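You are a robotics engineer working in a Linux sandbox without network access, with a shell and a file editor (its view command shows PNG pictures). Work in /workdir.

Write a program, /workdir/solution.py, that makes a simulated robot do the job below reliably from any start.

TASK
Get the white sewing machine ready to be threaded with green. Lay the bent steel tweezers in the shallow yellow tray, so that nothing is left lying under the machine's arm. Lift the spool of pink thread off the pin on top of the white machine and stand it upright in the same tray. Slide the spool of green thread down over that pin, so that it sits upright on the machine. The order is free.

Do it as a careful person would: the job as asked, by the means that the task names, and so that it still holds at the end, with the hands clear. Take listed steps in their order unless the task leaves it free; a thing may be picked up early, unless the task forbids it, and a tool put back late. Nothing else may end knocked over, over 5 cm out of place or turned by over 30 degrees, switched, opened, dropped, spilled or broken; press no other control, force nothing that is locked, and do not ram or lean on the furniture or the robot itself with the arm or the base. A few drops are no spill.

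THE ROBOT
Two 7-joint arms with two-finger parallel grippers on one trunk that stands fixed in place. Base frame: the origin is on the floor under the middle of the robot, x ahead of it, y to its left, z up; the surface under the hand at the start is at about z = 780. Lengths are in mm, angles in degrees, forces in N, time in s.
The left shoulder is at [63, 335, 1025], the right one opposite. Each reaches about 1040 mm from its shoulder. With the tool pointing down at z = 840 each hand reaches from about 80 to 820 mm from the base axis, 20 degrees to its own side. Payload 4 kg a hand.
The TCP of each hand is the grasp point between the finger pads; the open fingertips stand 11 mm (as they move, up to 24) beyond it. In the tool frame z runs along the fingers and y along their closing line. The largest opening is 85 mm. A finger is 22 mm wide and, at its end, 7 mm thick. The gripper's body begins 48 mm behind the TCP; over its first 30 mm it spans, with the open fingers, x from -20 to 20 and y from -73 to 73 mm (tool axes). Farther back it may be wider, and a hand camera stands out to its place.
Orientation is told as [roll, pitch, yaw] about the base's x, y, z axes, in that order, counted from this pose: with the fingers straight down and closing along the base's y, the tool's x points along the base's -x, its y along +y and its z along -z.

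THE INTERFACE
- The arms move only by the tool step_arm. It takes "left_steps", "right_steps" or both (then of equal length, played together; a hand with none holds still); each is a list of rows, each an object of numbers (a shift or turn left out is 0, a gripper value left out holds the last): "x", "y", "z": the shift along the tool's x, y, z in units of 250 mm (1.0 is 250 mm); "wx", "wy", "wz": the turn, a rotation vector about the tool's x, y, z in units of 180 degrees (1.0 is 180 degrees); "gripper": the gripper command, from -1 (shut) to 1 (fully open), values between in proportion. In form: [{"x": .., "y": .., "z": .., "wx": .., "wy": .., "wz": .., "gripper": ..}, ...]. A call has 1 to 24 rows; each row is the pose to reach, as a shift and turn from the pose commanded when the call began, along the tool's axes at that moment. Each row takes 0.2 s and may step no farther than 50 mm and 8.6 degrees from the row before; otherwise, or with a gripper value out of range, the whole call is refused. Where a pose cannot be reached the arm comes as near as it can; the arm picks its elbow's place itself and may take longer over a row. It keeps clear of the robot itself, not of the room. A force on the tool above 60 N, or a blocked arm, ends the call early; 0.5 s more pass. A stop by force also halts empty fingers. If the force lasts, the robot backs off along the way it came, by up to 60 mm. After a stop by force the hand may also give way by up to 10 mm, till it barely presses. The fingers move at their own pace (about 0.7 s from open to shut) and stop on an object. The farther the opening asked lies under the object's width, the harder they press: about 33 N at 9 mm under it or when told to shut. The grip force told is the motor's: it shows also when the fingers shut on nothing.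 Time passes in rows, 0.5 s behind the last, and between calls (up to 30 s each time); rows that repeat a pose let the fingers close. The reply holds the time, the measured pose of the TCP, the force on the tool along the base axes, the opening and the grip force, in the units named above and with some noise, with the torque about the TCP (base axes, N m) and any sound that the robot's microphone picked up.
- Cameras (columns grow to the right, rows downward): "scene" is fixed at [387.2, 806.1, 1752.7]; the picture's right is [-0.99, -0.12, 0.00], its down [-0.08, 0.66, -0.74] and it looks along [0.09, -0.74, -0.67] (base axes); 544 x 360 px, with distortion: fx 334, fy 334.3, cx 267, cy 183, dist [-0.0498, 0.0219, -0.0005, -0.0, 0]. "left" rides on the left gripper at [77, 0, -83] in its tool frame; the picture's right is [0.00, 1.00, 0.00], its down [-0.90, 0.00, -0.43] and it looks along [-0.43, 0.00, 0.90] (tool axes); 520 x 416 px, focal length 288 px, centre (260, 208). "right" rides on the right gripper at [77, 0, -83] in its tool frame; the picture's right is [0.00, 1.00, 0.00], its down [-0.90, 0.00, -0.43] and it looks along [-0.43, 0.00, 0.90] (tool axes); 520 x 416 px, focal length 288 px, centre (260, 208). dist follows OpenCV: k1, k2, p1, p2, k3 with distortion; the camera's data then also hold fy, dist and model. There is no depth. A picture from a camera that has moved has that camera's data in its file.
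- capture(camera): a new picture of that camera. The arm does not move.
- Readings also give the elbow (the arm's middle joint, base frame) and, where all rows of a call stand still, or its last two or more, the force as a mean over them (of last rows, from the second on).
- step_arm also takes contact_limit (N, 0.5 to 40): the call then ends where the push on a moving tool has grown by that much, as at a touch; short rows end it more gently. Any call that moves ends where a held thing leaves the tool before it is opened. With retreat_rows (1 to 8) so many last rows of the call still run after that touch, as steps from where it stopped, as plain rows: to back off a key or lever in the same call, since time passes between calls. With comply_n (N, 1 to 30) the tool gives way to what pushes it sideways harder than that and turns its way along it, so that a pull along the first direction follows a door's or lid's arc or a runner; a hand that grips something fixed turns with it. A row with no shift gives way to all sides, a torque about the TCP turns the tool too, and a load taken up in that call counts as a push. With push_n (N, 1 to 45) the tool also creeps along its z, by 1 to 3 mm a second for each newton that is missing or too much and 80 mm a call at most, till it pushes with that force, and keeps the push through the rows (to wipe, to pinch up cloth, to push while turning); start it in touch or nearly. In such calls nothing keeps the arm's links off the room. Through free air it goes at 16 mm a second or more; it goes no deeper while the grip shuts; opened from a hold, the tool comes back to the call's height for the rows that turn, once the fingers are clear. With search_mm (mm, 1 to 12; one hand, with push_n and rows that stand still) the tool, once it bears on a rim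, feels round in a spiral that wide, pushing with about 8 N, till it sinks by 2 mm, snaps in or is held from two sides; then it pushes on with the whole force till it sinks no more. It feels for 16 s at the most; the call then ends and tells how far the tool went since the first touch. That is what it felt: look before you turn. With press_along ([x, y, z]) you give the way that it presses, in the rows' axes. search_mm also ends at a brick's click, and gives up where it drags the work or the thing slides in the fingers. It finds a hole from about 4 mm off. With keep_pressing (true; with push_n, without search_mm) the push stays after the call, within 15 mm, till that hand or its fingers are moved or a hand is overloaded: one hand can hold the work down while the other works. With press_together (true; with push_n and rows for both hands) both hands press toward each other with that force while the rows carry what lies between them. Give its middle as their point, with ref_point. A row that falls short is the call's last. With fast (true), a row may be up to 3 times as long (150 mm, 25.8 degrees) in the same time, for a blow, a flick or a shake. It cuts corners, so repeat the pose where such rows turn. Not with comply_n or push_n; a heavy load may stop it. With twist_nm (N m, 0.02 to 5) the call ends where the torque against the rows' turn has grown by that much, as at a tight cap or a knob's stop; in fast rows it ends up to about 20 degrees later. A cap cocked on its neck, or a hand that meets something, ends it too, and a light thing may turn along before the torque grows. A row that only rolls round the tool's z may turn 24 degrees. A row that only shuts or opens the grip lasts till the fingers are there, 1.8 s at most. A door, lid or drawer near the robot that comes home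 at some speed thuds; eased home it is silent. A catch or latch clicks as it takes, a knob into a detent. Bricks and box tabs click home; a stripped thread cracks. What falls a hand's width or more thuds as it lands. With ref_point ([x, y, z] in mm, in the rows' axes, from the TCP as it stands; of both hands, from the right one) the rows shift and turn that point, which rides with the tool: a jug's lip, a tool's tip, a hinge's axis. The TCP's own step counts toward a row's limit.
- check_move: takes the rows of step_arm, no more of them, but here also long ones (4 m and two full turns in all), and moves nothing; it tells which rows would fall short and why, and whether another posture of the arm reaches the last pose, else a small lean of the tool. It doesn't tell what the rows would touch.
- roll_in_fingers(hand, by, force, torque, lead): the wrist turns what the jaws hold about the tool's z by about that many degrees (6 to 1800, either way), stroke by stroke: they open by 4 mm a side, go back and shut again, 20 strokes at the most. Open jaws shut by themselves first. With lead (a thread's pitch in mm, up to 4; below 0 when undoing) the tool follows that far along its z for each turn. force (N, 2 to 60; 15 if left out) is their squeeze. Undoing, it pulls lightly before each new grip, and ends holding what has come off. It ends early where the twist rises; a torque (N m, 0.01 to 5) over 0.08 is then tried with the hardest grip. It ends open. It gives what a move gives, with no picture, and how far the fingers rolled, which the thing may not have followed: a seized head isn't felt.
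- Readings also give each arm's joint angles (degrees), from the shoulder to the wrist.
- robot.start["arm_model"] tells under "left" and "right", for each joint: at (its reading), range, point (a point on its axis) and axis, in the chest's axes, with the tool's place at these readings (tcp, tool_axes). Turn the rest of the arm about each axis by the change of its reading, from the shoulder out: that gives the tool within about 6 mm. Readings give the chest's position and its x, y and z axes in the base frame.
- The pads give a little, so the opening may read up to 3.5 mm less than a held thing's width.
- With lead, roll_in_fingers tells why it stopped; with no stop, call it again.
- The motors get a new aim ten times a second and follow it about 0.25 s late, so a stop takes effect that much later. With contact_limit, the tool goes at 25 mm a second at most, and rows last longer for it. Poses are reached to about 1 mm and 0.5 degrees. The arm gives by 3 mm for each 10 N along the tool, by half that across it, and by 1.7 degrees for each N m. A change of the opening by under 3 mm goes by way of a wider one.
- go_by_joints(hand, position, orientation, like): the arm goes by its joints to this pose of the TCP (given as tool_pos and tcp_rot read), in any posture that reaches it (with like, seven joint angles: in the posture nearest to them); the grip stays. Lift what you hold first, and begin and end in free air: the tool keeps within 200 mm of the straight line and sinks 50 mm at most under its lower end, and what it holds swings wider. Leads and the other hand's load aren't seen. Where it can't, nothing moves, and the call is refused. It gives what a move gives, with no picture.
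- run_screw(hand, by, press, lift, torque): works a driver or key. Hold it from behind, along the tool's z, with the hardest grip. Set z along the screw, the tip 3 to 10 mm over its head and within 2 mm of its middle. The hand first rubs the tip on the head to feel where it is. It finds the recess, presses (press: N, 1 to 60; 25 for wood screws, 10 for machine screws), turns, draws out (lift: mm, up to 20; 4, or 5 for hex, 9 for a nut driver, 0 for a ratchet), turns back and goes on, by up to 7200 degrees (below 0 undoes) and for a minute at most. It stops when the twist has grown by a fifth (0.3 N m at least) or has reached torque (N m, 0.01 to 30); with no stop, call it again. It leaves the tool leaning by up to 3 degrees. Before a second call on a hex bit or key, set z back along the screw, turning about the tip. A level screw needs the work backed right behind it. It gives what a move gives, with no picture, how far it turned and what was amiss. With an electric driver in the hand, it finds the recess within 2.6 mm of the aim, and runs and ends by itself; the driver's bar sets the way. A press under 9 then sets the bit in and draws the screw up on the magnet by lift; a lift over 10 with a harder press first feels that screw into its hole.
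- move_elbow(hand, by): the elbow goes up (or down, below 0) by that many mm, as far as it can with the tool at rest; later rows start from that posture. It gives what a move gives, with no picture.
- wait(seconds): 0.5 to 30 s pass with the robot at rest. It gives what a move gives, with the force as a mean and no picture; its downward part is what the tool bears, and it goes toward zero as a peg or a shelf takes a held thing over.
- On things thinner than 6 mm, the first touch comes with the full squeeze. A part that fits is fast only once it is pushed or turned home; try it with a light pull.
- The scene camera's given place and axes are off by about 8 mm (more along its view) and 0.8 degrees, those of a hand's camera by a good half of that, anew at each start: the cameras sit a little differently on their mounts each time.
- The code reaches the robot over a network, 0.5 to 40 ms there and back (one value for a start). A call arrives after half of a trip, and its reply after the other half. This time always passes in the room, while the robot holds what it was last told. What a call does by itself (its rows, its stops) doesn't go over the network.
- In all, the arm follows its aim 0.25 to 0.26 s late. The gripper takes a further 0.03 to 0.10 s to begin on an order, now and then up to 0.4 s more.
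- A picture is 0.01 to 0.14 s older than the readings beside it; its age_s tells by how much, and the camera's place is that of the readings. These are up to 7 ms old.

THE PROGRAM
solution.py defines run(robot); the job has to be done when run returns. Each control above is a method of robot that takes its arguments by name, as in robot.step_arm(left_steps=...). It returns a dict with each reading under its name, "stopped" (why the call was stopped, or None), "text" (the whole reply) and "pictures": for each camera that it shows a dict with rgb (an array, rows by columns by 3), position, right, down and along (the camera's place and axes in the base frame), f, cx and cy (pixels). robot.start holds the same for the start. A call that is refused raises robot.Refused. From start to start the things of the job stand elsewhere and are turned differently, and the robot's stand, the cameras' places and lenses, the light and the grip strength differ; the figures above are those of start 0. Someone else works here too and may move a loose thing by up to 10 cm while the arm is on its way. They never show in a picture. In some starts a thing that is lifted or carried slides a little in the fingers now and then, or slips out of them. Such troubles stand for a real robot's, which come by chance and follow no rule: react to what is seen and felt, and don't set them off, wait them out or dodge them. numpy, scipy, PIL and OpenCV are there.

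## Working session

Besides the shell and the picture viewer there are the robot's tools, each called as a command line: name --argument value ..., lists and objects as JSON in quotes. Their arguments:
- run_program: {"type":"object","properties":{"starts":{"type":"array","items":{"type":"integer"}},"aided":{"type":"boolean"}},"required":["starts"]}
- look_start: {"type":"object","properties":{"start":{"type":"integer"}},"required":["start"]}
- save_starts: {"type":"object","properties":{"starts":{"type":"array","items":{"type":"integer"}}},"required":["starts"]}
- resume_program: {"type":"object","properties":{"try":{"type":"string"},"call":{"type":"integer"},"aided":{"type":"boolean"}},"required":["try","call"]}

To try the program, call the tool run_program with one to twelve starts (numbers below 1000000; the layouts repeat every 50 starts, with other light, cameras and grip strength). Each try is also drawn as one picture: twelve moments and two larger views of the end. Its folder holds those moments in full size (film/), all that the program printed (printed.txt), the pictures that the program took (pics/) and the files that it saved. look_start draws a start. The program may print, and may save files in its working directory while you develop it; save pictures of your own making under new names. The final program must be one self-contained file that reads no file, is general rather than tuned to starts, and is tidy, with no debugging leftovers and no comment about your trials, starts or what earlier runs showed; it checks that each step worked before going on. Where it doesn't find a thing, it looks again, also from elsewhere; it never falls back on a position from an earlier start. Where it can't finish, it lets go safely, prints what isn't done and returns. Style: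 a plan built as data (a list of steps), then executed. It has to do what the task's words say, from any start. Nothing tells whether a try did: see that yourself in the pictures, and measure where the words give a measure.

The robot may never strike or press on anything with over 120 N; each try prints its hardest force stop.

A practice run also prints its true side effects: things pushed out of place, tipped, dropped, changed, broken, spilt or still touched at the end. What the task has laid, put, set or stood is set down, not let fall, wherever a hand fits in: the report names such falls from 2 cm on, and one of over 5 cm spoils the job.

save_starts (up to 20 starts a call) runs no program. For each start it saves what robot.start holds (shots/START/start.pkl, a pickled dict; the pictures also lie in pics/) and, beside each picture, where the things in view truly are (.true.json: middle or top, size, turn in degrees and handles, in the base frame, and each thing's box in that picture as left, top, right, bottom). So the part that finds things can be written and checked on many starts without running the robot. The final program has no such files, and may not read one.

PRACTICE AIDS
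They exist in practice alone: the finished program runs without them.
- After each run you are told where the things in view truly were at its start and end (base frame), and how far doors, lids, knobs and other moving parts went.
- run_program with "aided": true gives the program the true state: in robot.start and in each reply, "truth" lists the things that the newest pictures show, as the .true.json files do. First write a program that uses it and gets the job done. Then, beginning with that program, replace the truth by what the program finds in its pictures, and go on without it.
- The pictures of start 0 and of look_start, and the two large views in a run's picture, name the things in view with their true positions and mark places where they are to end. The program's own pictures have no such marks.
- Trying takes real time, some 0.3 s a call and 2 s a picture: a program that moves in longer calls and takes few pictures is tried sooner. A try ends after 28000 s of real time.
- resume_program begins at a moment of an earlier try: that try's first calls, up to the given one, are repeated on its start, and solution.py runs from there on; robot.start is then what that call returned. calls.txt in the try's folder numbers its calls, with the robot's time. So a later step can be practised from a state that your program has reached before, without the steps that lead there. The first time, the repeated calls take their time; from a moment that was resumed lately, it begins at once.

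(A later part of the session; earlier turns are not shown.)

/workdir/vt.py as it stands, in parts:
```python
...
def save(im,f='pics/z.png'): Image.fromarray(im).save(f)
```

run_program --starts '[251,253,255,257,259,261,263,265,267,269,275,277]' --aided false

```text
start 251: the program ran to its end; ended at 325 s after 119 calls; force stops 0; side effects: none; picture: runs/048_start251/film.png
truly, at the start (base frame, mm): bent tweezers middle [768.0, -25.0, 865.0], turned 62.0 degrees; empty parts tray top [470.0, 230.0, 782.0], turned -90.0 degrees; thread spool middle [802.0, -155.0, 1093.0], turned 96.0 degrees; thread spool middle [386.0, 22.0, 801.0], turned -5.0 degrees; front machine spool pin top [802.0, -155.0, 1071.0], turned -90.0 degrees; front machine stitch dial middle [696.0, -158.0, 1010.0], turned to 0.0 degrees (shut 0.0, open 180.0); front machine bobbin winder middle [756.0, -128.0, 1076.0], slid to 0.0 (shut 0.0, open 10.0)
truly, at the end (base frame, mm): bent tweezers middle [472.0, 233.0, 787.0], turned 57.0 degrees; empty parts tray top [470.0, 230.0, 782.0], turned -90.0 degrees; thread spool middle [803.0, -154.0, 1093.0], turned -85.0 degrees; front machine spool pin top [802.0, -155.0, 1071.0], turned -90.0 degrees; front machine stitch dial middle [696.0, -158.0, 1010.0], turned to 0.0 degrees (shut 0.0, open 180.0); front machine bobbin winder middle [756.0, -128.0, 1076.0], slid to 0.0 (shut 0.0, open 10.0)
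truly, parts that move: front machine stitch dial turns from 0 (shut) to 180 (open) degrees: 0 at the start, 0 to 0 on the way, 0 at the end; front machine bobbin winder slides from 0 (shut) to 10 (open) mm: 0 at the start, 0 to 0 on the way, 0 at the end; front machine stitch length dial turns from 0 (shut) to 120 (open) degrees: 40 at the start, 40 to 40 on the way, 40 at the end; front machine tension dial turns from 0 (shut) to 200 (open) degrees: 80 at the start, 80 to 80 on the way, 80 at the end; front machine handwheel turns from 0 (shut) to 360 (open) degrees: -0 at the start, -0 to -0 on the way, -0 at the end; front machine reverse lever slides from 0 (shut) to 13 (open) mm: -0 at the start, -0 to -0 on the way, -0 at the end; tweezers leg turns from 0 (shut) to 3 (open) degrees: -0 at the start, -0 to 3.1 on the way, -0 at the end; rear machine stitch dial turns from 0 (shut) to 180 (open) degrees: 0 at the start, 0 to 0 on the way, 0 at the end
The job is done.

start 253: the program ran to its end; ended at 312 s after 114 calls; force stops 0; side effects: none; picture: runs/048_start253/film.png
truly, at the start (base frame, mm): bent tweezers middle [718.0, -76.0, 865.0], turned 62.0 degrees; empty parts tray top [420.0, 180.0, 782.0], turned -90.0 degrees; thread spool middle [752.0, -205.0, 1093.0], turned 96.0 degrees; thread spool middle [457.0, -79.0, 801.0], turned 158.0 degrees; front machine spool pin top [752.0, -205.0, 1071.0], turned -90.0 degrees; front machine stitch dial middle [646.0, -208.0, 1010.0], turned to 0.0 degrees (shut 0.0, open 180.0); front machine bobbin winder middle [706.0, -178.0, 1076.0], slid to 0.0 (shut 0.0, open 10.0); front machine tension dial middle [708.0, -62.0, 1073.0], turned to 80.0 degrees (shut 0.0, open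 200.0); front machine stitch length dial middle [646.0, -208.0, 944.0], turned to 40.0 degrees (shut 0.0, open 120.0)
truly, at the end (base frame, mm): bent tweezers middle [423.0, 181.0, 787.0], turned 57.0 degrees; empty parts tray top [420.0, 181.0, 782.0], turned -90.0 degrees; thread spool middle [408.0, 216.0, 804.0], turned -178.0 degrees; thread spool middle [752.0, -205.0, 1093.0], turned 95.0 degrees; front machine spool pin top [752.0, -205.0, 1071.0], turned -90.0 degrees; front machine bobbin winder middle [706.0, -178.0, 1076.0], slid to 0.0 (shut 0.0, open 10.0); front machine stitch dial middle [646.0, -208.0, 1010.0], turned to 0.0 degrees (shut 0.0, open 180.0); front machine tension dial middle [708.0, -62.0, 1073.0], turned to 80.0 degrees (shut 0.0, open 200.0); front machine stitch length dial middle [646.0, -208.0, 944.0], turned to 40.0 degrees (shut 0.0, open 120.0)
truly, parts that move: front machine stitch dial turns from 0 (shut) to 180 (open) degrees: 0 at the start, 0 to 0 on the way, 0 at the end; front machine bobbin winder slides from 0 (shut) to 10 (open) mm: 0 at the start, 0 to 0 on the way, 0 at the end; front machine tension dial turns from 0 (shut) to 200 (open) degrees: 80 at the start, 80 to 80 on the way, 80 at the end; front machine stitch length dial turns from 0 (shut) to 120 (open) degrees: 40 at the start, 40 to 40 on the way, 40 at the end; front machine handwheel turns from 0 (shut) to 360 (open) degrees: -0 at the start, -0 to -0 on the way, -0 at the end; front machine reverse lever slides from 0 (shut) to 13 (open) mm: -0 at the start, -0 to -0 on the way, -0 at the end; tweezers leg turns from 0 (shut) to 3 (open) degrees: -0 at the start, -0 to 3.1 on the way, -0 at the end; front machine bobbin cover slides from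 0 (shut) to 32 (open) mm: 0 at the start, 0 to 0 on the way, 0 at the end
The job is done.

start 255: the program ran to its end; ended at 315 s after 113 calls; force stops 0; side effects: none; picture: runs/048_start255/film.png
truly, at the start (base frame, mm): bent tweezers middle [768.0, -26.0, 865.0], turned 62.0 degrees; empty parts tray top [470.0, 230.0, 782.0], turned -90.0 degrees; thread spool middle [802.0, -155.0, 1093.0], turned 96.0 degrees; thread spool middle [541.0, -174.0, 801.0], turned 33.0 degrees; front machine spool pin top [802.0, -155.0, 1071.0], turned -90.0 degrees; front machine stitch dial middle [696.0, -158.0, 1010.0], turned to 0.0 degrees (shut 0.0, open 180.0); front machine bobbin winder middle [756.0, -128.0, 1076.0], slid to 0.0 (shut 0.0, open 10.0)
truly, at the end (base frame, mm): bent tweezers middle [474.0, 231.0, 787.0], turned 57.0 degrees; empty parts tray top [470.0, 230.0, 782.0], turned -90.0 degrees; thread spool middle [452.0, 260.0, 804.0], turned 165.0 degrees; thread spool middle [803.0, -155.0, 1093.0], turned -8.0 degrees; front machine spool pin top [802.0, -155.0, 1071.0], turned -90.0 degrees; front machine stitch dial middle [696.0, -158.0, 1010.0], turned to 0.0 degrees (shut 0.0, open 180.0); front machine bobbin winder middle [756.0, -128.0, 1076.0], slid to 0.0 (shut 0.0, open 10.0)
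truly, parts that move: front machine stitch dial turns from 0 (shut) to 180 (open) degrees: 0 at the start, 0 to 0 on the way, 0 at the end; front machine bobbin winder slides from 0 (shut) to 10 (open) mm: 0 at the start, 0 to 0 on the way, 0 at the end; front machine stitch length dial turns from 0 (shut) to 120 (open) degrees: 40 at the start, 40 to 40 on the way, 40 at the end; front machine tension dial turns from 0 (shut) to 200 (open) degrees: 80 at the start, 80 to 80 on the way, 80 at the end; front machine handwheel turns from 0 (shut) to 360 (open) degrees: -0 at the start, -0 to -0 on the way, -0 at the end; front machine reverse lever slides from 0 (shut) to 13 (open) mm: -0 at the start, -0 to -0 on the way, -0 at the end; tweezers leg turns from 0 (shut) to 3 (open) degrees: -0 at the start, -0 to 3.1 on the way, -0 at the end; rear machine stitch dial turns from 0 (shut) to 180 (open) degrees: 0 at the start, 0 to 0 on the way, 0 at the end
The job is done.

start 257: the program ran to its end; ended at 332 s after 116 calls; force stops 0; side effects: none; picture: runs/048_start257/film.png
truly, at the start (base frame, mm): bent tweezers middle [668.0, -25.0, 865.0], turned 62.0 degrees; empty parts tray top [370.0, 230.0, 782.0], turned -90.0 degrees; thread spool middle [702.0, -155.0, 1093.0], turned 96.0 degrees; thread spool middle [285.0, 185.0, 801.0], turned 89.0 degrees; front machine spool pin top [702.0, -155.0, 1071.0], turned -90.0 degrees; front machine stitch dial middle [596.0, -158.0, 1010.0], turned to 0.0 degrees (shut 0.0, open 180.0); front machine handwheel middle [666.0, -227.0, 1000.0], turned to -0.0 degrees (shut 0.0, open 360.0); front machine stitch length dial middle [596.0, -158.0, 944.0], turned to 40.0 degrees (shut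 0.0, open 120.0); sewing pedal middle [521.0, -380.0, 810.0], turned to -0.0 degrees (shut 0.0, open 10.0); front machine reverse lever middle [595.0, -158.0, 890.0], slid to -0.0 (shut 0.0, open 13.0); foot control middle [530.0, -380.0, 791.0], turned -90.0 degrees; front machine power switch middle [646.0, -223.0, 834.0], turned to -0.0 degrees (shut 0.0, open 24.0); front machine tension dial middle [658.0, -12.0, 1073.0], turned to 80.0 degrees (shut 0.0, open 200.0); sewing machine middle [657.0, -52.0, 949.0], turned -90.0 degrees
truly, at the end (base frame, mm): empty parts tray top [370.0, 230.0, 782.0], turned -90.0 degrees; thread spool middle [361.0, 260.0, 804.0], turned -165.0 degrees; thread spool middle [703.0, -155.0, 1093.0], turned 17.0 degrees; front machine spool pin top [702.0, -155.0, 1071.0], turned -90.0 degrees; front machine bobbin winder middle [656.0, -128.0, 1076.0], slid to 0.0 (shut 0.0, open 10.0); front machine stitch dial middle [596.0, -158.0, 1010.0], turned to 0.0 degrees (shut 0.0, open 180.0); front machine tension dial middle [658.0, -12.0, 1073.0], turned to 80.0 degrees (shut 0.0, open 200.0); front machine stitch length dial middle [596.0, -158.0, 944.0], turned to 40.0 degrees (shut 0.0, open 120.0); front machine handwheel middle [666.0, -227.0, 1000.0], turned to 0.0 degrees (shut 0.0, open 360.0)
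truly, parts that move: front machine stitch dial turns from 0 (shut) to 180 (open) degrees: 0 at the start, 0 to 0 on the way, 0 at the end; front machine handwheel turns from 0 (shut) to 360 (open) degrees: -0 at the start, -0 to -0 on the way, 0 at the end; front machine stitch length dial turns from 0 (shut) to 120 (open) degrees: 40 at the start, 40 to 40 on the way, 40 at the end; sewing pedal turns from 0 (shut) to 10 (open) degrees: -0 at the start, -0 to -0 on the way, -0 at the end; front machine reverse lever slides from 0 (shut) to 13 (open) mm: -0 at the start, -0 to -0 on the way, -0 at the end; front machine power switch turns from 0 (shut) to 24 (open) degrees: -0 at the start, -0 to -0 on the way, -0 at the end; front machine tension dial turns from 0 (shut) to 200 (open) degrees: 80 at the start, 80 to 80 on the way, 80 at the end; front machine bobbin winder slides from 0 (shut) to 10 (open) mm: 0 at the start, 0 to 0 on the way, 0 at the end
The job is done.

start 259: the program ran to its end; ended at 1179 s after 469 calls; force stops 0; side effects: spool pink tipped; picture: runs/048_start259/film.png
truly, at the start (base frame, mm): bent tweezers middle [668.0, -25.0, 865.0], turned 62.0 degrees; empty parts tray top [370.0, 230.0, 782.0], turned -90.0 degrees; thread spool middle [702.0, -155.0, 1093.0], turned 96.0 degrees; thread spool middle [203.0, 87.0, 801.0], turned -93.0 degrees; front machine stitch dial middle [596.0, -158.0, 1010.0], turned to 0.0 degrees (shut 0.0, open 180.0); front machine handwheel middle [666.0, -227.0, 1000.0], turned to -0.0 degrees (shut 0.0, open 360.0); front machine stitch length dial middle [596.0, -158.0, 944.0], turned to 40.0 degrees (shut 0.0, open 120.0); sewing pedal middle [521.0, -380.0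, 810.0], turned to -0.0 degrees (shut 0.0, open 10.0); front machine bobbin winder middle [656.0, -128.0, 1076.0], slid to 0.0 (shut 0.0, open 10.0); front machine reverse lever middle [595.0, -158.0, 890.0], slid to -0.0 (shut 0.0, open 13.0); foot control middle [530.0, -380.0, 791.0], turned -90.0 degrees; front machine power switch middle [646.0, -223.0, 834.0], turned to -0.0 degrees (shut 0.0, open 24.0); front machine tension dial middle [658.0, -12.0, 1073.0], turned to 80.0 degrees (shut 0.0, open 200.0); sewing machine middle [657.0, -52.0, 949.0], turned -90.0 degrees
truly, at the end (base frame, mm): empty parts tray top [370.0, 230.0, 782.0], turned -90.0 degrees; thread spool middle [753.0, 181.0, 794.0], turned -23.0 degrees; thread spool middle [703.0, -155.0, 1093.0], turned 175.0 degrees; front machine spool pin top [702.0, -155.0, 1071.0], turned -90.0 degrees; front machine bobbin winder middle [656.0, -128.0, 1076.0], slid to 0.0 (shut 0.0, open 10.0); front machine stitch dial middle [596.0, -158.0, 1010.0], turned to 0.0 degrees (shut 0.0, open 180.0); front machine tension dial middle [658.0, -12.0, 1073.0], turned to 80.9 degrees (shut 0.0, open 200.0); front machine stitch length dial middle [596.0, -158.0, 944.0], turned to 40.0 degrees (shut 0.0, open 120.0); front machine handwheel middle [666.0, -227.0, 1000.0], turned to -0.0 degrees (shut 0.0, open 360.0)
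truly, parts that move: front machine stitch dial turns from 0 (shut) to 180 (open) degrees: 0 at the start, 0 to 0 on the way, 0 at the end; front machine handwheel turns from 0 (shut) to 360 (open) degrees: -0 at the start, -0 to -0 on the way, -0 at the end; front machine stitch length dial turns from 0 (shut) to 120 (open) degrees: 40 at the start, 40 to 40 on the way, 40 at the end; sewing pedal turns from 0 (shut) to 10 (open) degrees: -0 at the start, -0 to -0 on the way, -0 at the end; front machine bobbin winder slides from 0 (shut) to 10 (open) mm: 0 at the start, 0 to 0 on the way, 0 at the end; front machine reverse lever slides from 0 (shut) to 13 (open) mm: -0 at the start, -0 to -0 on the way, -0 at the end; front machine power switch turns from 0 (shut) to 24 (open) degrees: -0 at the start, -0 to -0 on the way, -0 at the end; front machine tension dial turns from 0 (shut) to 200 (open) degrees: 80 at the start, 80 to 80.9 on the way, 80.9 at the end
Trying to stand the pink spool in the tray: the fingers lost the pink spool.
Cannot stand the pink spool in the tray: there is no sight of the pink spool.
Cannot stand the pink spool in the tray: there is no sight of the pink spool.
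Cannot stand the pink spool in the tray: there is no sight of the pink spool.
Not done: stand the pink spool in the tray.

start 261: the program ran to its end; ended at 307 s after 116 calls; force stops 0; side effects: none; picture: runs/048_start261/film.png
truly, at the start (base frame, mm): bent tweezers middle [868.0, -26.0, 865.0], turned 62.0 degrees; empty parts tray top [570.0, 230.0, 782.0], turned -90.0 degrees; thread spool middle [902.0, -155.0, 1093.0], turned 96.0 degrees; thread spool middle [588.0, -179.0, 801.0], turned -135.0 degrees; front machine spool pin top [902.0, -155.0, 1071.0], turned -90.0 degrees
truly, at the end (base frame, mm): bent tweezers middle [573.0, 233.0, 787.0], turned 56.0 degrees; empty parts tray top [570.0, 230.0, 782.0], turned -90.0 degrees; thread spool middle [586.0, 199.0, 804.0], turned 90.0 degrees; thread spool middle [903.0, -155.0, 1093.0], turned 180.0 degrees; front machine spool pin top [902.0, -155.0, 1071.0], turned -90.0 degrees
truly, parts that move: front machine stitch dial turns from 0 (shut) to 180 (open) degrees: 0 at the start, 0 to 0 on the way, 0 at the end; front machine bobbin winder slides from 0 (shut) to 10 (open) mm: 0 at the start, 0 to 0 on the way, 0 at the end; front machine stitch length dial turns from 0 (shut) to 120 (open) degrees: 40 at the start, 40 to 40 on the way, 40 at the end; front machine tension dial turns from 0 (shut) to 200 (open) degrees: 80 at the start, 80 to 80 on the way, 80 at the end; front machine handwheel turns from 0 (shut) to 360 (open) degrees: -0 at the start, -0 to -0 on the way, 0 at the end; front machine reverse lever slides from 0 (shut) to 13 (open) mm: -0 at the start, -0 to -0 on the way, -0 at the end; tweezers leg turns from 0 (shut) to 3 (open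) degrees: -0 at the start, -0 to 3.1 on the way, -0 at the end; rear machine stitch dial turns from 0 (shut) to 180 (open) degrees: 0 at the start, 0 to 0 on the way, 0 at the end
The job is done.

start 263: the program ran to its end; ended at 317 s after 119 calls; force stops 0; side effects: none; picture: runs/048_start263/film.png
truly, at the start (base frame, mm): bent tweezers middle [968.0, -25.0, 865.0], turned 62.0 degrees; empty parts tray top [670.0, 230.0, 782.0], turned -90.0 degrees; thread spool middle [1002.0, -155.0, 1093.0], turned 96.0 degrees; thread spool middle [655.0, -27.0, 801.0], turned -92.0 degrees; front machine spool pin top [1002.0, -155.0, 1071.0], turned -90.0 degrees
truly, at the end (base frame, mm): bent tweezers middle [674.0, 232.0, 787.0], turned 57.0 degrees; empty parts tray top [670.0, 230.0, 782.0], turned -90.0 degrees; thread spool middle [688.0, 196.0, 804.0], turned 73.0 degrees; thread spool middle [1003.0, -155.0, 1093.0], turned -145.0 degrees; front machine spool pin top [1002.0, -155.0, 1071.0], turned -90.0 degrees
truly, parts that move: front machine stitch dial turns from 0 (shut) to 180 (open) degrees: 0 at the start, 0 to 0 on the way, 0 at the end; front machine bobbin winder slides from 0 (shut) to 10 (open) mm: 0 at the start, 0 to 0 on the way, 0 at the end; front machine tension dial turns from 0 (shut) to 200 (open) degrees: 80 at the start, 80 to 80 on the way, 80 at the end; front machine stitch length dial turns from 0 (shut) to 120 (open) degrees: 40 at the start, 40 to 40 on the way, 40 at the end; front machine handwheel turns from 0 (shut) to 360 (open) degrees: -0 at the start, -0 to -0 on the way, -0 at the end; front machine reverse lever slides from 0 (shut) to 13 (open) mm: -0 at the start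, -0 to -0 on the way, -0 at the end; tweezers leg turns from 0 (shut) to 3 (open) degrees: -0 at the start, -0 to 3.1 on the way, -0 at the end; front machine threader grip turns from 0 (shut) to 10 (open) degrees: -0 at the start, -0 to -0 on the way, -0 at the end
The job is done.

start 265: the program ran to its end; ended at 324 s after 119 calls; force stops 0; side effects: none; picture: runs/048_start265/film.png
truly, at the start (base frame, mm): bent tweezers middle [818.0, -75.0, 865.0], turned 62.0 degrees; empty parts tray top [520.0, 180.0, 782.0], turned -90.0 degrees; thread spool middle [852.0, -205.0, 1093.0], turned 96.0 degrees; thread spool middle [488.0, -109.0, 801.0], turned -148.0 degrees; front machine spool pin top [852.0, -205.0, 1071.0], turned -90.0 degrees
truly, at the end (base frame, mm): bent tweezers middle [523.0, 183.0, 787.0], turned 57.0 degrees; empty parts tray top [520.0, 180.0, 782.0], turned -90.0 degrees; thread spool middle [534.0, 148.0, 804.0], turned 111.0 degrees; thread spool middle [853.0, -205.0, 1093.0], turned 151.0 degrees; front machine spool pin top [852.0, -205.0, 1071.0], turned -90.0 degrees
truly, parts that move: front machine stitch dial turns from 0 (shut) to 180 (open) degrees: 0 at the start, 0 to 0 on the way, 0 at the end; front machine bobbin winder slides from 0 (shut) to 10 (open) mm: 0 at the start, 0 to 0 on the way, 0 at the end; front machine stitch length dial turns from 0 (shut) to 120 (open) degrees: 40 at the start, 40 to 40 on the way, 40 at the end; front machine tension dial turns from 0 (shut) to 200 (open) degrees: 80 at the start, 80 to 80 on the way, 80 at the end; front machine handwheel turns from 0 (shut) to 360 (open) degrees: -0 at the start, -0 to -0 on the way, -0 at the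 end; front machine reverse lever slides from 0 (shut) to 13 (open) mm: -0 at the start, -0 to -0 on the way, -0 at the end; tweezers leg turns from 0 (shut) to 3 (open) degrees: -0 at the start, -0 to 3.1 on the way, -0 at the end; rear machine stitch dial turns from 0 (shut) to 180 (open) degrees: 0 at the start, 0 to 0 on the way, 0 at the end
The job is done.

start 267: the program ran to its end; ended at 314 s after 117 calls; force stops 0; side effects: none; picture: runs/048_start267/film.png
truly, at the start (base frame, mm): bent tweezers middle [818.0, -76.0, 865.0], turned 62.0 degrees; empty parts tray top [520.0, 180.0, 782.0], turned -90.0 degrees; thread spool middle [852.0, -205.0, 1093.0], turned 96.0 degrees; thread spool middle [393.0, 193.0, 801.0], turned 37.0 degrees; front machine spool pin top [852.0, -205.0, 1071.0], turned -90.0 degrees
truly, at the end (base frame, mm): bent tweezers middle [523.0, 181.0, 787.0], turned 57.0 degrees; empty parts tray top [520.0, 180.0, 782.0], turned -90.0 degrees; thread spool middle [506.0, 212.0, 804.0], turned 171.0 degrees; thread spool middle [853.0, -205.0, 1093.0], turned -42.0 degrees; front machine spool pin top [852.0, -205.0, 1071.0], turned -90.0 degrees
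truly, parts that move: front machine stitch dial turns from 0 (shut) to 180 (open) degrees: 0 at the start, 0 to 0 on the way, 0 at the end; front machine bobbin winder slides from 0 (shut) to 10 (open) mm: 0 at the start, 0 to 0 on the way, 0 at the end; front machine stitch length dial turns from 0 (shut) to 120 (open) degrees: 40 at the start, 40 to 40 on the way, 40 at the end; front machine tension dial turns from 0 (shut) to 200 (open) degrees: 80 at the start, 80 to 80 on the way, 80 at the end; front machine handwheel turns from 0 (shut) to 360 (open) degrees: -0 at the start, -0 to -0 on the way, -0 at the end; front machine reverse lever slides from 0 (shut) to 13 (open) mm: -0 at the start, -0 to -0 on the way, -0 at the end; tweezers leg turns from 0 (shut) to 3 (open) degrees: -0 at the start, -0 to 3.1 on the way, -0 at the end; front machine presser foot slides from 0 (shut) to 9 (open) mm: -0 at the start, -0 to -0 on the way, -0 at the end
The job is done.

start 269: the program ran to its end; ended at 323 s after 114 calls; force stops 0; side effects: none; picture: runs/048_start269/film.png
truly, at the start (base frame, mm): bent tweezers middle [768.0, -26.0, 865.0], turned 62.0 degrees; empty parts tray top [470.0, 230.0, 782.0], turned -90.0 degrees; thread spool middle [802.0, -155.0, 1093.0], turned 96.0 degrees; thread spool middle [397.0, -105.0, 801.0], turned -46.0 degrees; front machine spool pin top [802.0, -155.0, 1071.0], turned -90.0 degrees; front machine stitch dial middle [696.0, -158.0, 1010.0], turned to 0.0 degrees (shut 0.0, open 180.0)
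truly, at the end (base frame, mm): bent tweezers middle [474.0, 232.0, 787.0], turned 57.0 degrees; empty parts tray top [470.0, 230.0, 782.0], turned -90.0 degrees; thread spool middle [457.0, 265.0, 804.0], turned -162.0 degrees; thread spool middle [803.0, -155.0, 1093.0], turned -113.0 degrees; front machine spool pin top [802.0, -155.0, 1071.0], turned -90.0 degrees; front machine stitch dial middle [696.0, -158.0, 1010.0], turned to 0.0 degrees (shut 0.0, open 180.0); front machine bobbin winder middle [756.0, -128.0, 1076.0], slid to 0.0 (shut 0.0, open 10.0)
truly, parts that move: front machine stitch dial turns from 0 (shut) to 180 (open) degrees: 0 at the start, 0 to 0 on the way, 0 at the end; front machine bobbin winder slides from 0 (shut) to 10 (open) mm: 0 at the start, 0 to 0 on the way, 0 at the end; front machine stitch length dial turns from 0 (shut) to 120 (open) degrees: 40 at the start, 40 to 40 on the way, 40 at the end; front machine tension dial turns from 0 (shut) to 200 (open) degrees: 80 at the start, 80 to 80 on the way, 80 at the end; front machine handwheel turns from 0 (shut) to 360 (open) degrees: -0 at the start, -0 to -0 on the way, 0 at the end; front machine reverse lever slides from 0 (shut) to 13 (open) mm: -0 at the start, -0 to -0 on the way, -0 at the end; tweezers leg turns from 0 (shut) to 3 (open) degrees: -0 at the start, -0 to 3.1 on the way, -0 at the end; rear machine stitch dial turns from 0 (shut) to 180 (open) degrees: 0 at the start, 0 to 0 on the way, 0 at the end
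The job is done.

start 275: the program ran to its end; ended at 390 s after 137 calls; force stops 0; side effects: none; picture: runs/048_start275/film.png
truly, at the start (base frame, mm): bent tweezers middle [718.0, -76.0, 865.0], turned 62.0 degrees; empty parts tray top [420.0, 180.0, 782.0], turned -90.0 degrees; thread spool middle [752.0, -205.0, 1093.0], turned 96.0 degrees; thread spool middle [371.0, -136.0, 801.0], turned 52.0 degrees; front machine spool pin top [752.0, -205.0, 1071.0], turned -90.0 degrees; front machine stitch dial middle [646.0, -208.0, 1010.0], turned to 0.0 degrees (shut 0.0, open 180.0); front machine bobbin winder middle [706.0, -178.0, 1076.0], slid to 0.0 (shut 0.0, open 10.0); front machine tension dial middle [708.0, -62.0, 1073.0], turned to 80.0 degrees (shut 0.0, open 200.0); front machine stitch length dial middle [646.0, -208.0, 944.0], turned to 40.0 degrees (shut 0.0, open 120.0)
truly, at the end (base frame, mm): bent tweezers middle [424.0, 182.0, 787.0], turned 57.0 degrees; empty parts tray top [420.0, 180.0, 782.0], turned -90.0 degrees; thread spool middle [408.0, 216.0, 804.0], turned 76.0 degrees; thread spool middle [753.0, -205.0, 1093.0], turned -26.0 degrees; front machine spool pin top [752.0, -205.0, 1071.0], turned -90.0 degrees; front machine bobbin winder middle [706.0, -178.0, 1076.0], slid to 0.0 (shut 0.0, open 10.0); front machine stitch dial middle [646.0, -208.0, 1010.0], turned to 0.0 degrees (shut 0.0, open 180.0); front machine tension dial middle [708.0, -62.0, 1073.0], turned to 80.0 degrees (shut 0.0, open 200.0); front machine stitch length dial middle [646.0, -208.0, 944.0], turned to 40.0 degrees (shut 0.0, open 120.0)
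truly, parts that move: front machine stitch dial turns from 0 (shut) to 180 (open) degrees: 0 at the start, 0 to 0 on the way, 0 at the end; front machine bobbin winder slides from 0 (shut) to 10 (open) mm: 0 at the start, 0 to 0 on the way, 0 at the end; front machine tension dial turns from 0 (shut) to 200 (open) degrees: 80 at the start, 80 to 80 on the way, 80 at the end; front machine stitch length dial turns from 0 (shut) to 120 (open) degrees: 40 at the start, 40 to 40 on the way, 40 at the end; front machine handwheel turns from 0 (shut) to 360 (open) degrees: -0 at the start, -0 to -0 on the way, -0 at the end; front machine reverse lever slides from 0 (shut) to 13 (open) mm: -0 at the start, -0 to -0 on the way, -0 at the end; tweezers leg turns from 0 (shut) to 3 (open) degrees: -0 at the start, -0 to 3.1 on the way, -0 at the end; front machine presser foot slides from 0 (shut) to 9 (open) mm: -0 at the start, -0 to -0 on the way, -0 at the end
Trying to stand the pink spool in the tray: the fingers lost the pink spool.
The job is done.

start 277: the program ran to its end; ended at 369 s after 128 calls; force stops 0; side effects: none; picture: runs/048_start277/film.png
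truly, at the start (base frame, mm): bent tweezers middle [718.0, -76.0, 865.0], turned 62.0 degrees; empty parts tray top [420.0, 180.0, 782.0], turned -90.0 degrees; thread spool middle [752.0, -205.0, 1093.0], turned 96.0 degrees; thread spool middle [265.0, 141.0, 801.0], turned 90.0 degrees; front machine spool pin top [752.0, -205.0, 1071.0], turned -90.0 degrees; front machine stitch dial middle [646.0, -208.0, 1010.0], turned to 0.0 degrees (shut 0.0, open 180.0); front machine bobbin winder middle [706.0, -178.0, 1076.0], slid to 0.0 (shut 0.0, open 10.0); front machine tension dial middle [708.0, -62.0, 1073.0], turned to 80.0 degrees (shut 0.0, open 200.0); front machine stitch length dial middle [646.0, -208.0, 944.0], turned to 40.0 degrees (shut 0.0, open 120.0)
truly, at the end (base frame, mm): bent tweezers middle [423.0, 182.0, 787.0], turned 58.0 degrees; empty parts tray top [420.0, 180.0, 782.0], turned -90.0 degrees; thread spool middle [435.0, 147.0, 804.0], turned 121.0 degrees; thread spool middle [753.0, -205.0, 1093.0], turned 11.0 degrees; front machine spool pin top [752.0, -205.0, 1071.0], turned -90.0 degrees; front machine bobbin winder middle [706.0, -178.0, 1076.0], slid to 0.0 (shut 0.0, open 10.0); front machine stitch dial middle [646.0, -208.0, 1010.0], turned to 0.0 degrees (shut 0.0, open 180.0); front machine tension dial middle [708.0, -62.0, 1073.0], turned to 80.0 degrees (shut 0.0, open 200.0); front machine stitch length dial middle [646.0, -208.0, 944.0], turned to 40.0 degrees (shut 0.0, open 120.0)
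truly, parts that move: front machine stitch dial turns from 0 (shut) to 180 (open) degrees: 0 at the start, 0 to 0 on the way, 0 at the end; front machine bobbin winder slides from 0 (shut) to 10 (open) mm: 0 at the start, 0 to 0 on the way, 0 at the end; front machine tension dial turns from 0 (shut) to 200 (open) degrees: 80 at the start, 80 to 80 on the way, 80 at the end; front machine stitch length dial turns from 0 (shut) to 120 (open) degrees: 40 at the start, 40 to 40 on the way, 40 at the end; front machine handwheel turns from 0 (shut) to 360 (open) degrees: -0 at the start, -0 to -0 on the way, -0 at the end; front machine reverse lever slides from 0 (shut) to 13 (open) mm: -0 at the start, -0 to -0 on the way, -0 at the end; tweezers leg turns from 0 (shut) to 3 (open) degrees: -0 at the start, -0 to 3.1 on the way, -0 at the end; front machine presser foot slides from 0 (shut) to 9 (open) mm: -0 at the start, -0 to -0 on the way, -0 at the end
The job is done.
```

View /workdir/runs/048_start259/film.png

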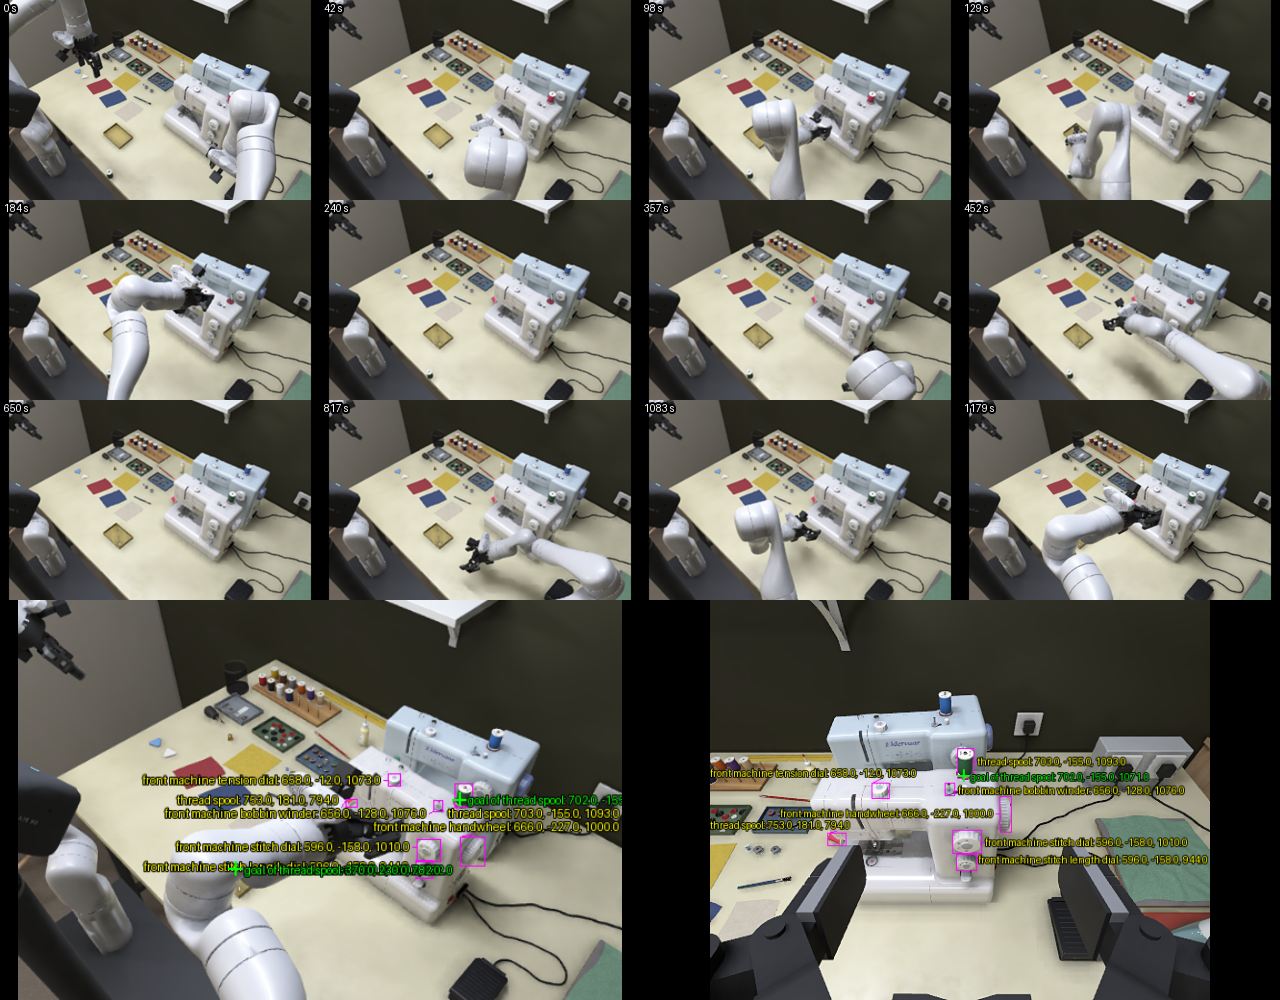

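```bash
cd /workdir && ls runs/048_start259 runs/048_start259/pics | head -40 && sed -n 30,75p runs/048_start259/calls.txt | cut -c1-220
```

```text
runs/048_start259:
calls.txt
film
film.png
pics
printed.txt
solution.py

runs/048_start259/pics:
000_left.json
000_left.png
000_right.json
000_right.png
000_scene.json
000_scene.png
006_right.json
006_right.png
010_right.json
010_right.png
016_right.json
016_right.png
020_right.json
020_right.png
026_right.json
026_right.png
030_right.json
030_right.png
044_right.json
044_right.png
058_right.json
058_right.png
063_right.json
063_right.png
067_right.json
067_right.png
073_right.json
073_right.png
077_right.json
077_right.png
090_right.json
30 115.0 s go_by_joints
31 116.0 s wait
32 116.0 s capture
33 122.3 s step_arm
34 124.0 s step_arm
35 125.1 s step_arm
36 126.5 s step_arm
37 128.0 s step_arm
38 128.9 s step_arm
39 130.2 s step_arm
40 136.8 s go_by_joints
41 138.2 s step_arm
42 139.2 s wait
43 139.2 s capture
44 147.2 s go_by_joints
45 150.6 s go_by_joints
46 151.6 s wait
47 151.6 s capture
48 156.2 s go_by_joints
49 157.2 s wait
50 157.2 s capture
51 160.4 s step_arm
52 164.7 s step_arm
53 167.6 s step_arm
54 168.6 s wait
55 168.7 s capture
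56 172.4 s step_arm
57 173.4 s wait
58 173.5 s capture
59 175.0 s step_arm
60 179.2 s step_arm
61 184.0 s step_arm
62 192.6 s go_by_joints
63 196.4 s go_by_joints
64 198.9 s go_by_joints
65 201.5 s go_by_joints
66 203.0 s go_by_joints
67 204.5 s step_arm
68 205.6 s wait
69 205.6 s capture
70 212.9 s go_by_joints
71 213.9 s wait
72 213.9 s capture
73 220.1 s go_by_joints
74 221.1 s wait
75 221.1 s capture
```

```bash
cd /workdir && ls runs/048_start259/film; ls runs/048_start259/pics | grep png | sed -n 1,24p | tr '\n' ' '; python3 - <<'E'
from PIL import Image
import glob
r='runs/048_start259/'
fs=sorted(glob.glob(r+'film/*'))
ims=[Image.open(f).convert('RGB') for f in fs[3:6]]
ps=sorted(glob.glob(r+'pics/*_right.png'))
ims+=[Image.open(f).convert('RGB') for f in ps[9:15]]
W=max(i.width for i in ims);H=max(i.height for i in ims)
o=Image.new('RGB',(W*3,H*3))
for k,i in enumerate(ims): o.paste(i,(k%3*W,k//3*H))
o.save('pics/z.png');print(o.size, ps[9:15])
E
```

```text
00_0s.png
01_42s.png
02_98s.png
03_129s.png
04_184s.png
05_240s.png
06_357s.png
07_452s.png
08_650s.png
09_817s.png
10_1083s.png
11_1179s.png
000_left.png 000_right.png 000_scene.png 006_right.png 010_right.png 016_right.png 020_right.png 026_right.png 030_right.png 044_right.png 058_right.png 063_right.png 067_right.png 073_right.png 077_right.png 090_right.png 094_right.png 097_right.png 101_right.png 104_right.png 108_right.png 112_right.png 118_right.png 126_right.png (1920, 1248) ['runs/048_start259/pics/063_right.png', 'runs/048_start259/pics/067_right.png', 'runs/048_start259/pics/073_right.png', 'runs/048_start259/pics/077_right.png', 'runs/048_start259/pics/090_right.png', 'runs/048_start259/pics/094_right.png']
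```

View /workdir/pics/z.png

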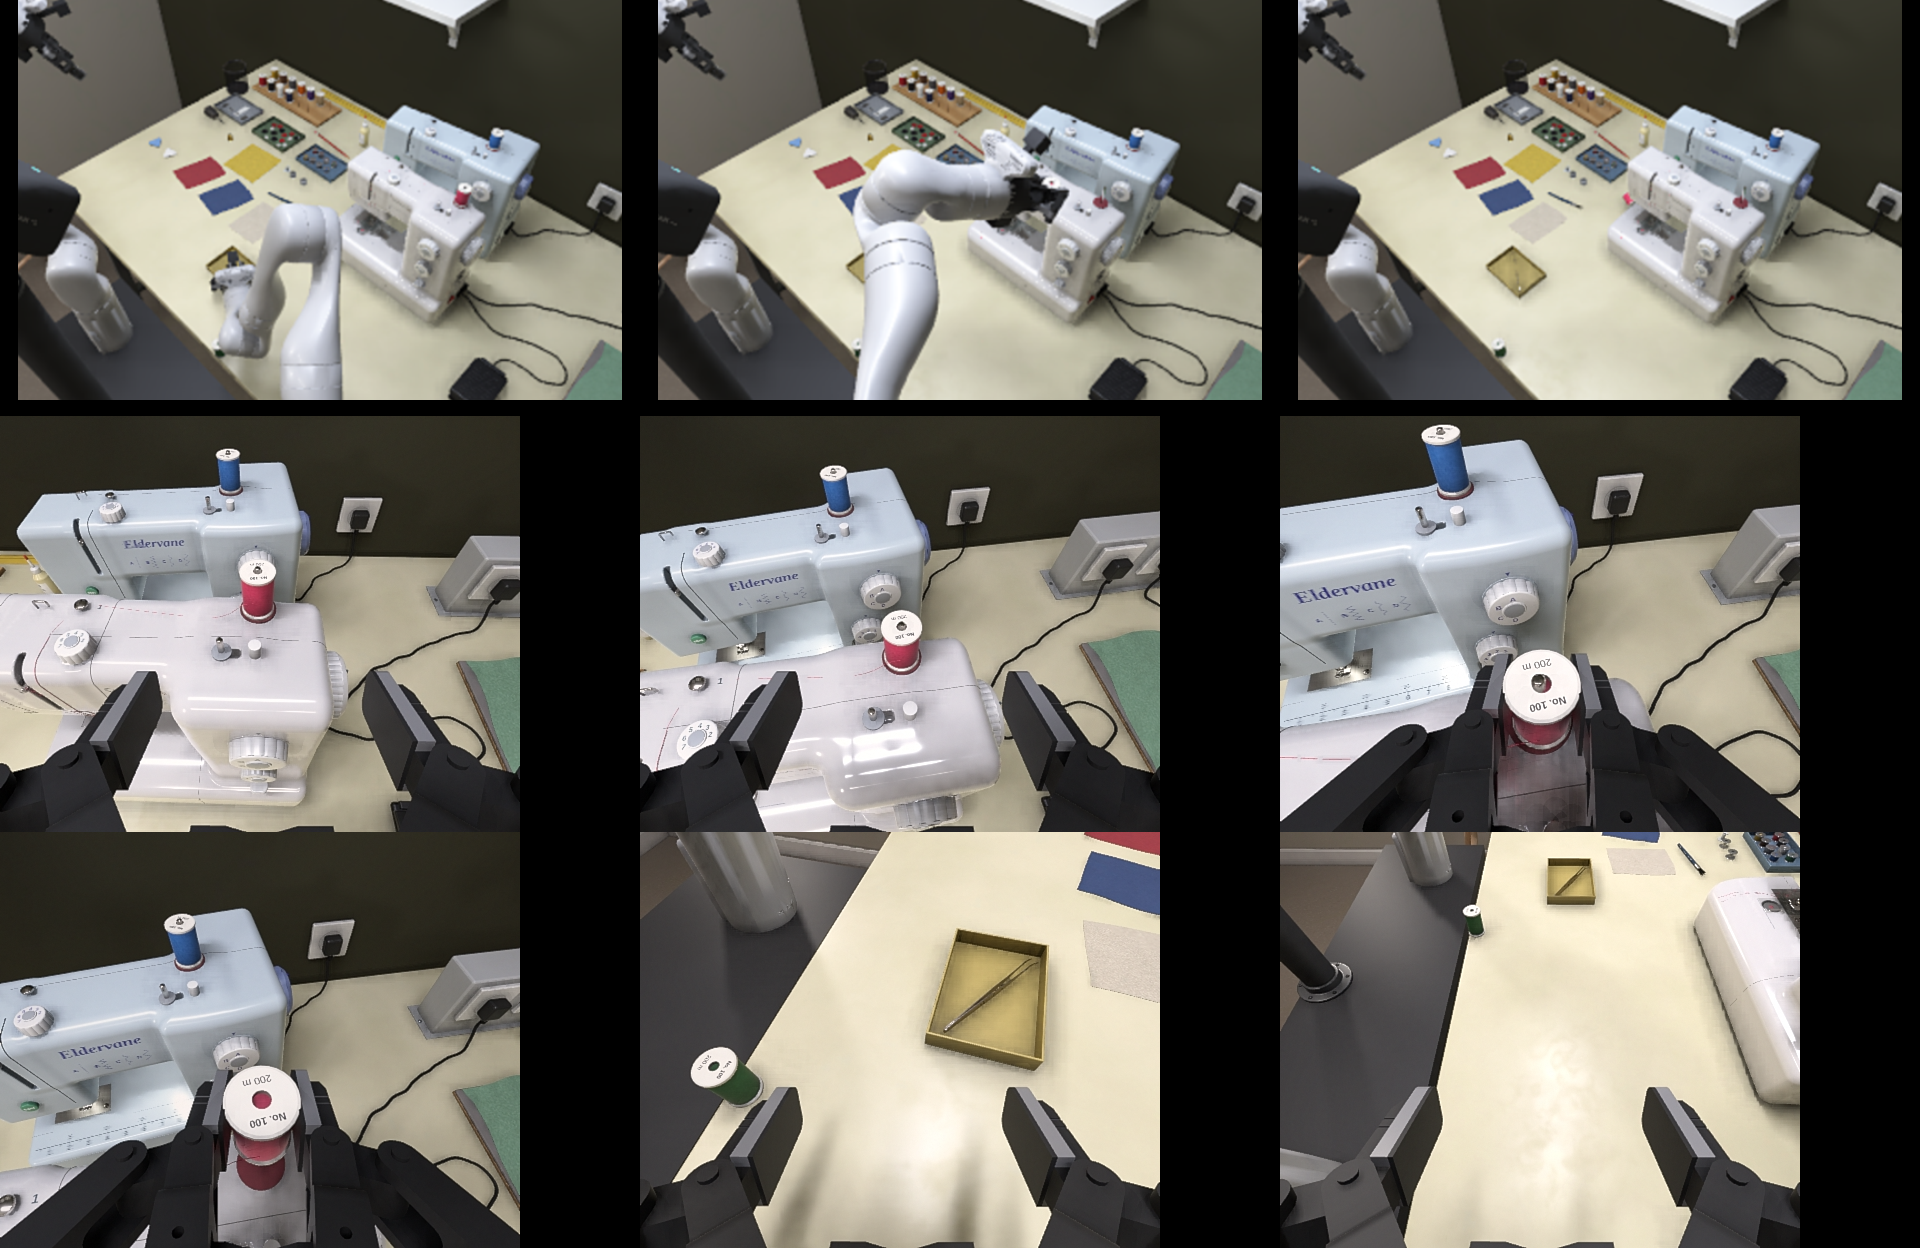

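```bash
cd /workdir && cp solution.py final_048.py && cat > solution.py <<'E'
def run(robot):
    s = robot.start
    for k in ("clock", "stopped", "right_tool_pos", "right_tcp_rot", "right_finger_gap", "right_joint angles", "right_ft_force"):
        print(k, s.get(k))
    print(s.get("text")[:600])
E
```

```text
(no output)
```

resume_program --try "048_start259" --call 62

```text
start 259: the program ran to its end; ended at 192 s after 0 calls; force stops 0; side effects: none; picture: runs/049_start259/film.png
truly, at the start (base frame, mm): bent tweezers middle [668.0, -25.0, 865.0], turned 62.0 degrees; empty parts tray top [370.0, 230.0, 782.0], turned -90.0 degrees; thread spool middle [702.0, -155.0, 1093.0], turned 96.0 degrees; thread spool middle [203.0, 87.0, 801.0], turned -93.0 degrees; front machine stitch dial middle [596.0, -158.0, 1010.0], turned to 0.0 degrees (shut 0.0, open 180.0); front machine handwheel middle [666.0, -227.0, 1000.0], turned to -0.0 degrees (shut 0.0, open 360.0); front machine stitch length dial middle [596.0, -158.0, 944.0], turned to 40.0 degrees (shut 0.0, open 120.0); sewing pedal middle [521.0, -380.0, 810.0], turned to -0.0 degrees (shut 0.0, open 10.0); front machine bobbin winder middle [656.0, -128.0, 1076.0], slid to 0.0 (shut 0.0, open 10.0); front machine reverse lever middle [595.0, -158.0, 890.0], slid to -0.0 (shut 0.0, open 13.0); foot control middle [530.0, -380.0, 791.0], turned -90.0 degrees; front machine power switch middle [646.0, -223.0, 834.0], turned to -0.0 degrees (shut 0.0, open 24.0); front machine tension dial middle [658.0, -12.0, 1073.0], turned to 80.0 degrees (shut 0.0, open 200.0); sewing machine middle [657.0, -52.0, 949.0], turned -90.0 degrees
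truly, at the end (base frame, mm): bent tweezers middle [374.0, 230.0, 787.0], turned 57.0 degrees; empty parts tray top [370.0, 231.0, 782.0], turned -90.0 degrees; thread spool middle [407.0, 125.0, 801.0], turned 19.0 degrees; thread spool middle [203.0, 87.0, 801.0], turned -93.0 degrees; front machine spool pin top [702.0, -155.0, 1071.0], turned -90.0 degrees; tweezers leg middle [363.0, 221.0, 787.0], turned to -0.0 degrees (shut 0.0, open 3.0); empty parts tray middle [370.0, 231.0, 789.0], turned -90.0 degrees; calico swatch middle [524.0, 317.0, 780.0]; denim swatch middle [523.0, 456.0, 781.0]; lint brush middle [630.0, 321.0, 784.0], turned -78.0 degrees; front machine bobbin cover middle [646.0, 48.0, 861.0], slid to 0.0 (shut 0.0, open 32.0); bobbin middle [647.0, 50.0, 853.0], turned -90.0 degrees; front machine presser foot middle [693.0, 49.0, 895.0], slid to -0.0 (shut 0.0, open 9.0)
truly, parts that move: front machine stitch dial turns from 0 (shut) to 180 (open) degrees: 0 at the start, 0 to 0 on the way, 0 at the end; front machine handwheel turns from 0 (shut) to 360 (open) degrees: -0 at the start, -0 to -0 on the way, 0 at the end; front machine stitch length dial turns from 0 (shut) to 120 (open) degrees: 40 at the start, 40 to 40 on the way, 40 at the end; sewing pedal turns from 0 (shut) to 10 (open) degrees: -0 at the start, -0 to -0 on the way, -0 at the end; front machine bobbin winder slides from 0 (shut) to 10 (open) mm: 0 at the start, 0 to 0 on the way, 0 at the end; front machine reverse lever slides from 0 (shut) to 13 (open) mm: -0 at the start, -0 to -0 on the way, -0 at the end; front machine power switch turns from 0 (shut) to 24 (open) degrees: -0 at the start, -0 to -0 on the way, -0 at the end; front machine tension dial turns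 from 0 (shut) to 200 (open) degrees: 80 at the start, 80 to 80.5 on the way, 80.5 at the end
clock 192.2
stopped stopped (right hand): the held thing left the tool; the commanded pose is now the measured one
right_tool_pos [289.1, 202.6, 903.5]
right_tcp_rot [-0.4, 59.9, 179.6]
right_finger_gap 0.0
right_joint angles [89.2, 50.9, -8.3, 87.7, -109.1, -75.2, 42.6]
right_ft_force [-0.2, -0.4, -0.2]
clock: 192.2
left_tool_pos: [299.9, 620.3, 1249.9]
left_tcp_rot: [-0.1, 30.3, 170.0]
left_ft_force: [-0.1, -0.8, 0.6]
left_wrist_torque: [0.01, 0.02, -0.04]
left_finger_gap: 85.0
left_gripper_force: 0.0
left_joint angles: [33.8, -18.2, 82.1, 75.3, -7.9, 91.5, 59.2]
left_elbow: [-39.3, 408.1, 1426.1]
right_tool_pos: [289.1, 202.6, 903.5]
right_tcp_rot: [-0.4, 59.9, 179.6]
right_ft_force: [-0.2, -0.4, -0.2]
right_wrist_torque: [0.03, 0.01, 0.03]
right_finger_gap: 0.0
right_gripper_force: 34.0
right_joint angles: [89.2, 50.9, -8.3, 87.7, -109.1, -75.2, 42.6]
right_elbow: [68.3, -5.2, 1290.9]
ches
```

resume_program --try "048_start259" --call 63

```text
start 259: the program ran to its end; ended at 196 s after 0 calls; force stops 0; side effects: spool pink is still touched; picture: runs/050_start259/film.png
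truly, at the start (base frame, mm): bent tweezers middle [668.0, -25.0, 865.0], turned 62.0 degrees; empty parts tray top [370.0, 230.0, 782.0], turned -90.0 degrees; thread spool middle [702.0, -155.0, 1093.0], turned 96.0 degrees; thread spool middle [203.0, 87.0, 801.0], turned -93.0 degrees; front machine stitch dial middle [596.0, -158.0, 1010.0], turned to 0.0 degrees (shut 0.0, open 180.0); front machine handwheel middle [666.0, -227.0, 1000.0], turned to -0.0 degrees (shut 0.0, open 360.0); front machine stitch length dial middle [596.0, -158.0, 944.0], turned to 40.0 degrees (shut 0.0, open 120.0); sewing pedal middle [521.0, -380.0, 810.0], turned to -0.0 degrees (shut 0.0, open 10.0); front machine bobbin winder middle [656.0, -128.0, 1076.0], slid to 0.0 (shut 0.0, open 10.0); front machine reverse lever middle [595.0, -158.0, 890.0], slid to -0.0 (shut 0.0, open 13.0); foot control middle [530.0, -380.0, 791.0], turned -90.0 degrees; front machine power switch middle [646.0, -223.0, 834.0], turned to -0.0 degrees (shut 0.0, open 24.0); front machine tension dial middle [658.0, -12.0, 1073.0], turned to 80.0 degrees (shut 0.0, open 200.0); sewing machine middle [657.0, -52.0, 949.0], turned -90.0 degrees
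truly, at the end (base frame, mm): bent tweezers middle [374.0, 230.0, 787.0], turned 57.0 degrees; empty parts tray top [370.0, 231.0, 782.0], turned -90.0 degrees; thread spool middle [352.0, 267.0, 892.0], turned 131.0 degrees; thread spool middle [203.0, 87.0, 801.0], turned -93.0 degrees; front machine spool pin top [702.0, -155.0, 1071.0], turned -90.0 degrees; tweezers leg middle [363.0, 221.0, 787.0], turned to -0.0 degrees (shut 0.0, open 3.0); empty parts tray middle [370.0, 231.0, 789.0], turned -90.0 degrees; calico swatch middle [524.0, 317.0, 780.0]; denim swatch middle [523.0, 456.0, 781.0]; lint brush middle [630.0, 321.0, 784.0], turned -78.0 degrees; bobbin middle [647.0, 50.0, 853.0], turned -90.0 degrees; empty bobbin middle [720.0, 335.0, 786.0], turned -90.0 degrees; cotton swatch middle [533.0, 597.0, 780.0]; empty bobbin middle [720.0, 380.0, 786.0], turned -90.0 degrees; front machine presser foot middle [693.0, 49.0, 895.0], slid to -0.0 (shut 0.0, open 9.0); broken plastic bobbin middle [725.0, 410.0, 786.0], turned -60.0 degrees
truly, parts that move: front machine stitch dial turns from 0 (shut) to 180 (open) degrees: 0 at the start, 0 to 0 on the way, 0 at the end; front machine handwheel turns from 0 (shut) to 360 (open) degrees: -0 at the start, -0 to -0 on the way, -0 at the end; front machine stitch length dial turns from 0 (shut) to 120 (open) degrees: 40 at the start, 40 to 40 on the way, 40 at the end; sewing pedal turns from 0 (shut) to 10 (open) degrees: -0 at the start, -0 to -0 on the way, -0 at the end; front machine bobbin winder slides from 0 (shut) to 10 (open) mm: 0 at the start, 0 to 0 on the way, 0 at the end; front machine reverse lever slides from 0 (shut) to 13 (open) mm: -0 at the start, -0 to -0 on the way, -0 at the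 end; front machine power switch turns from 0 (shut) to 24 (open) degrees: -0 at the start, -0 to -0 on the way, -0 at the end; front machine tension dial turns from 0 (shut) to 200 (open) degrees: 80 at the start, 80 to 80 on the way, 80 at the end
clock 196.0
stopped None
right_tool_pos [349.7, 266.2, 902.9]
right_tcp_rot [-2.8, 51.7, -158.1]
right_finger_gap 26.6
right_joint angles [64.4, 47.4, -28.5, 94.6, -85.1, -58.4, 53.7]
right_ft_force [-0.1, -0.4, -0.3]
clock: 196.0
left_tool_pos: [300.0, 620.3, 1249.9]
left_tcp_rot: [-0.1, 30.3, 170.0]
left_ft_force: [-0.1, -0.8, 0.6]
left_wrist_torque: [0.01, 0.02, -0.04]
left_finger_gap: 85.0
left_gripper_force: 0.0
left_joint angles: [33.8, -18.2, 82.1, 75.3, -7.9, 91.5, 59.2]
left_elbow: [-39.3, 408.1, 1426.1]
right_tool_pos: [349.7, 266.2, 902.9]
right_tcp_rot: [-2.8, 51.7, -158.1]
right_ft_force: [-0.1, -0.4, -0.3]
right_wrist_torque: [0.03, 0.02, 0.03]
right_finger_gap: 26.6
right_gripper_force: 40.2
right_joint angles: [64.4, 47.4, -28.5, 94.6, -85.1, -58.4, 53.7]
right_elbow: [197.3, -56.2, 1311.9]
```

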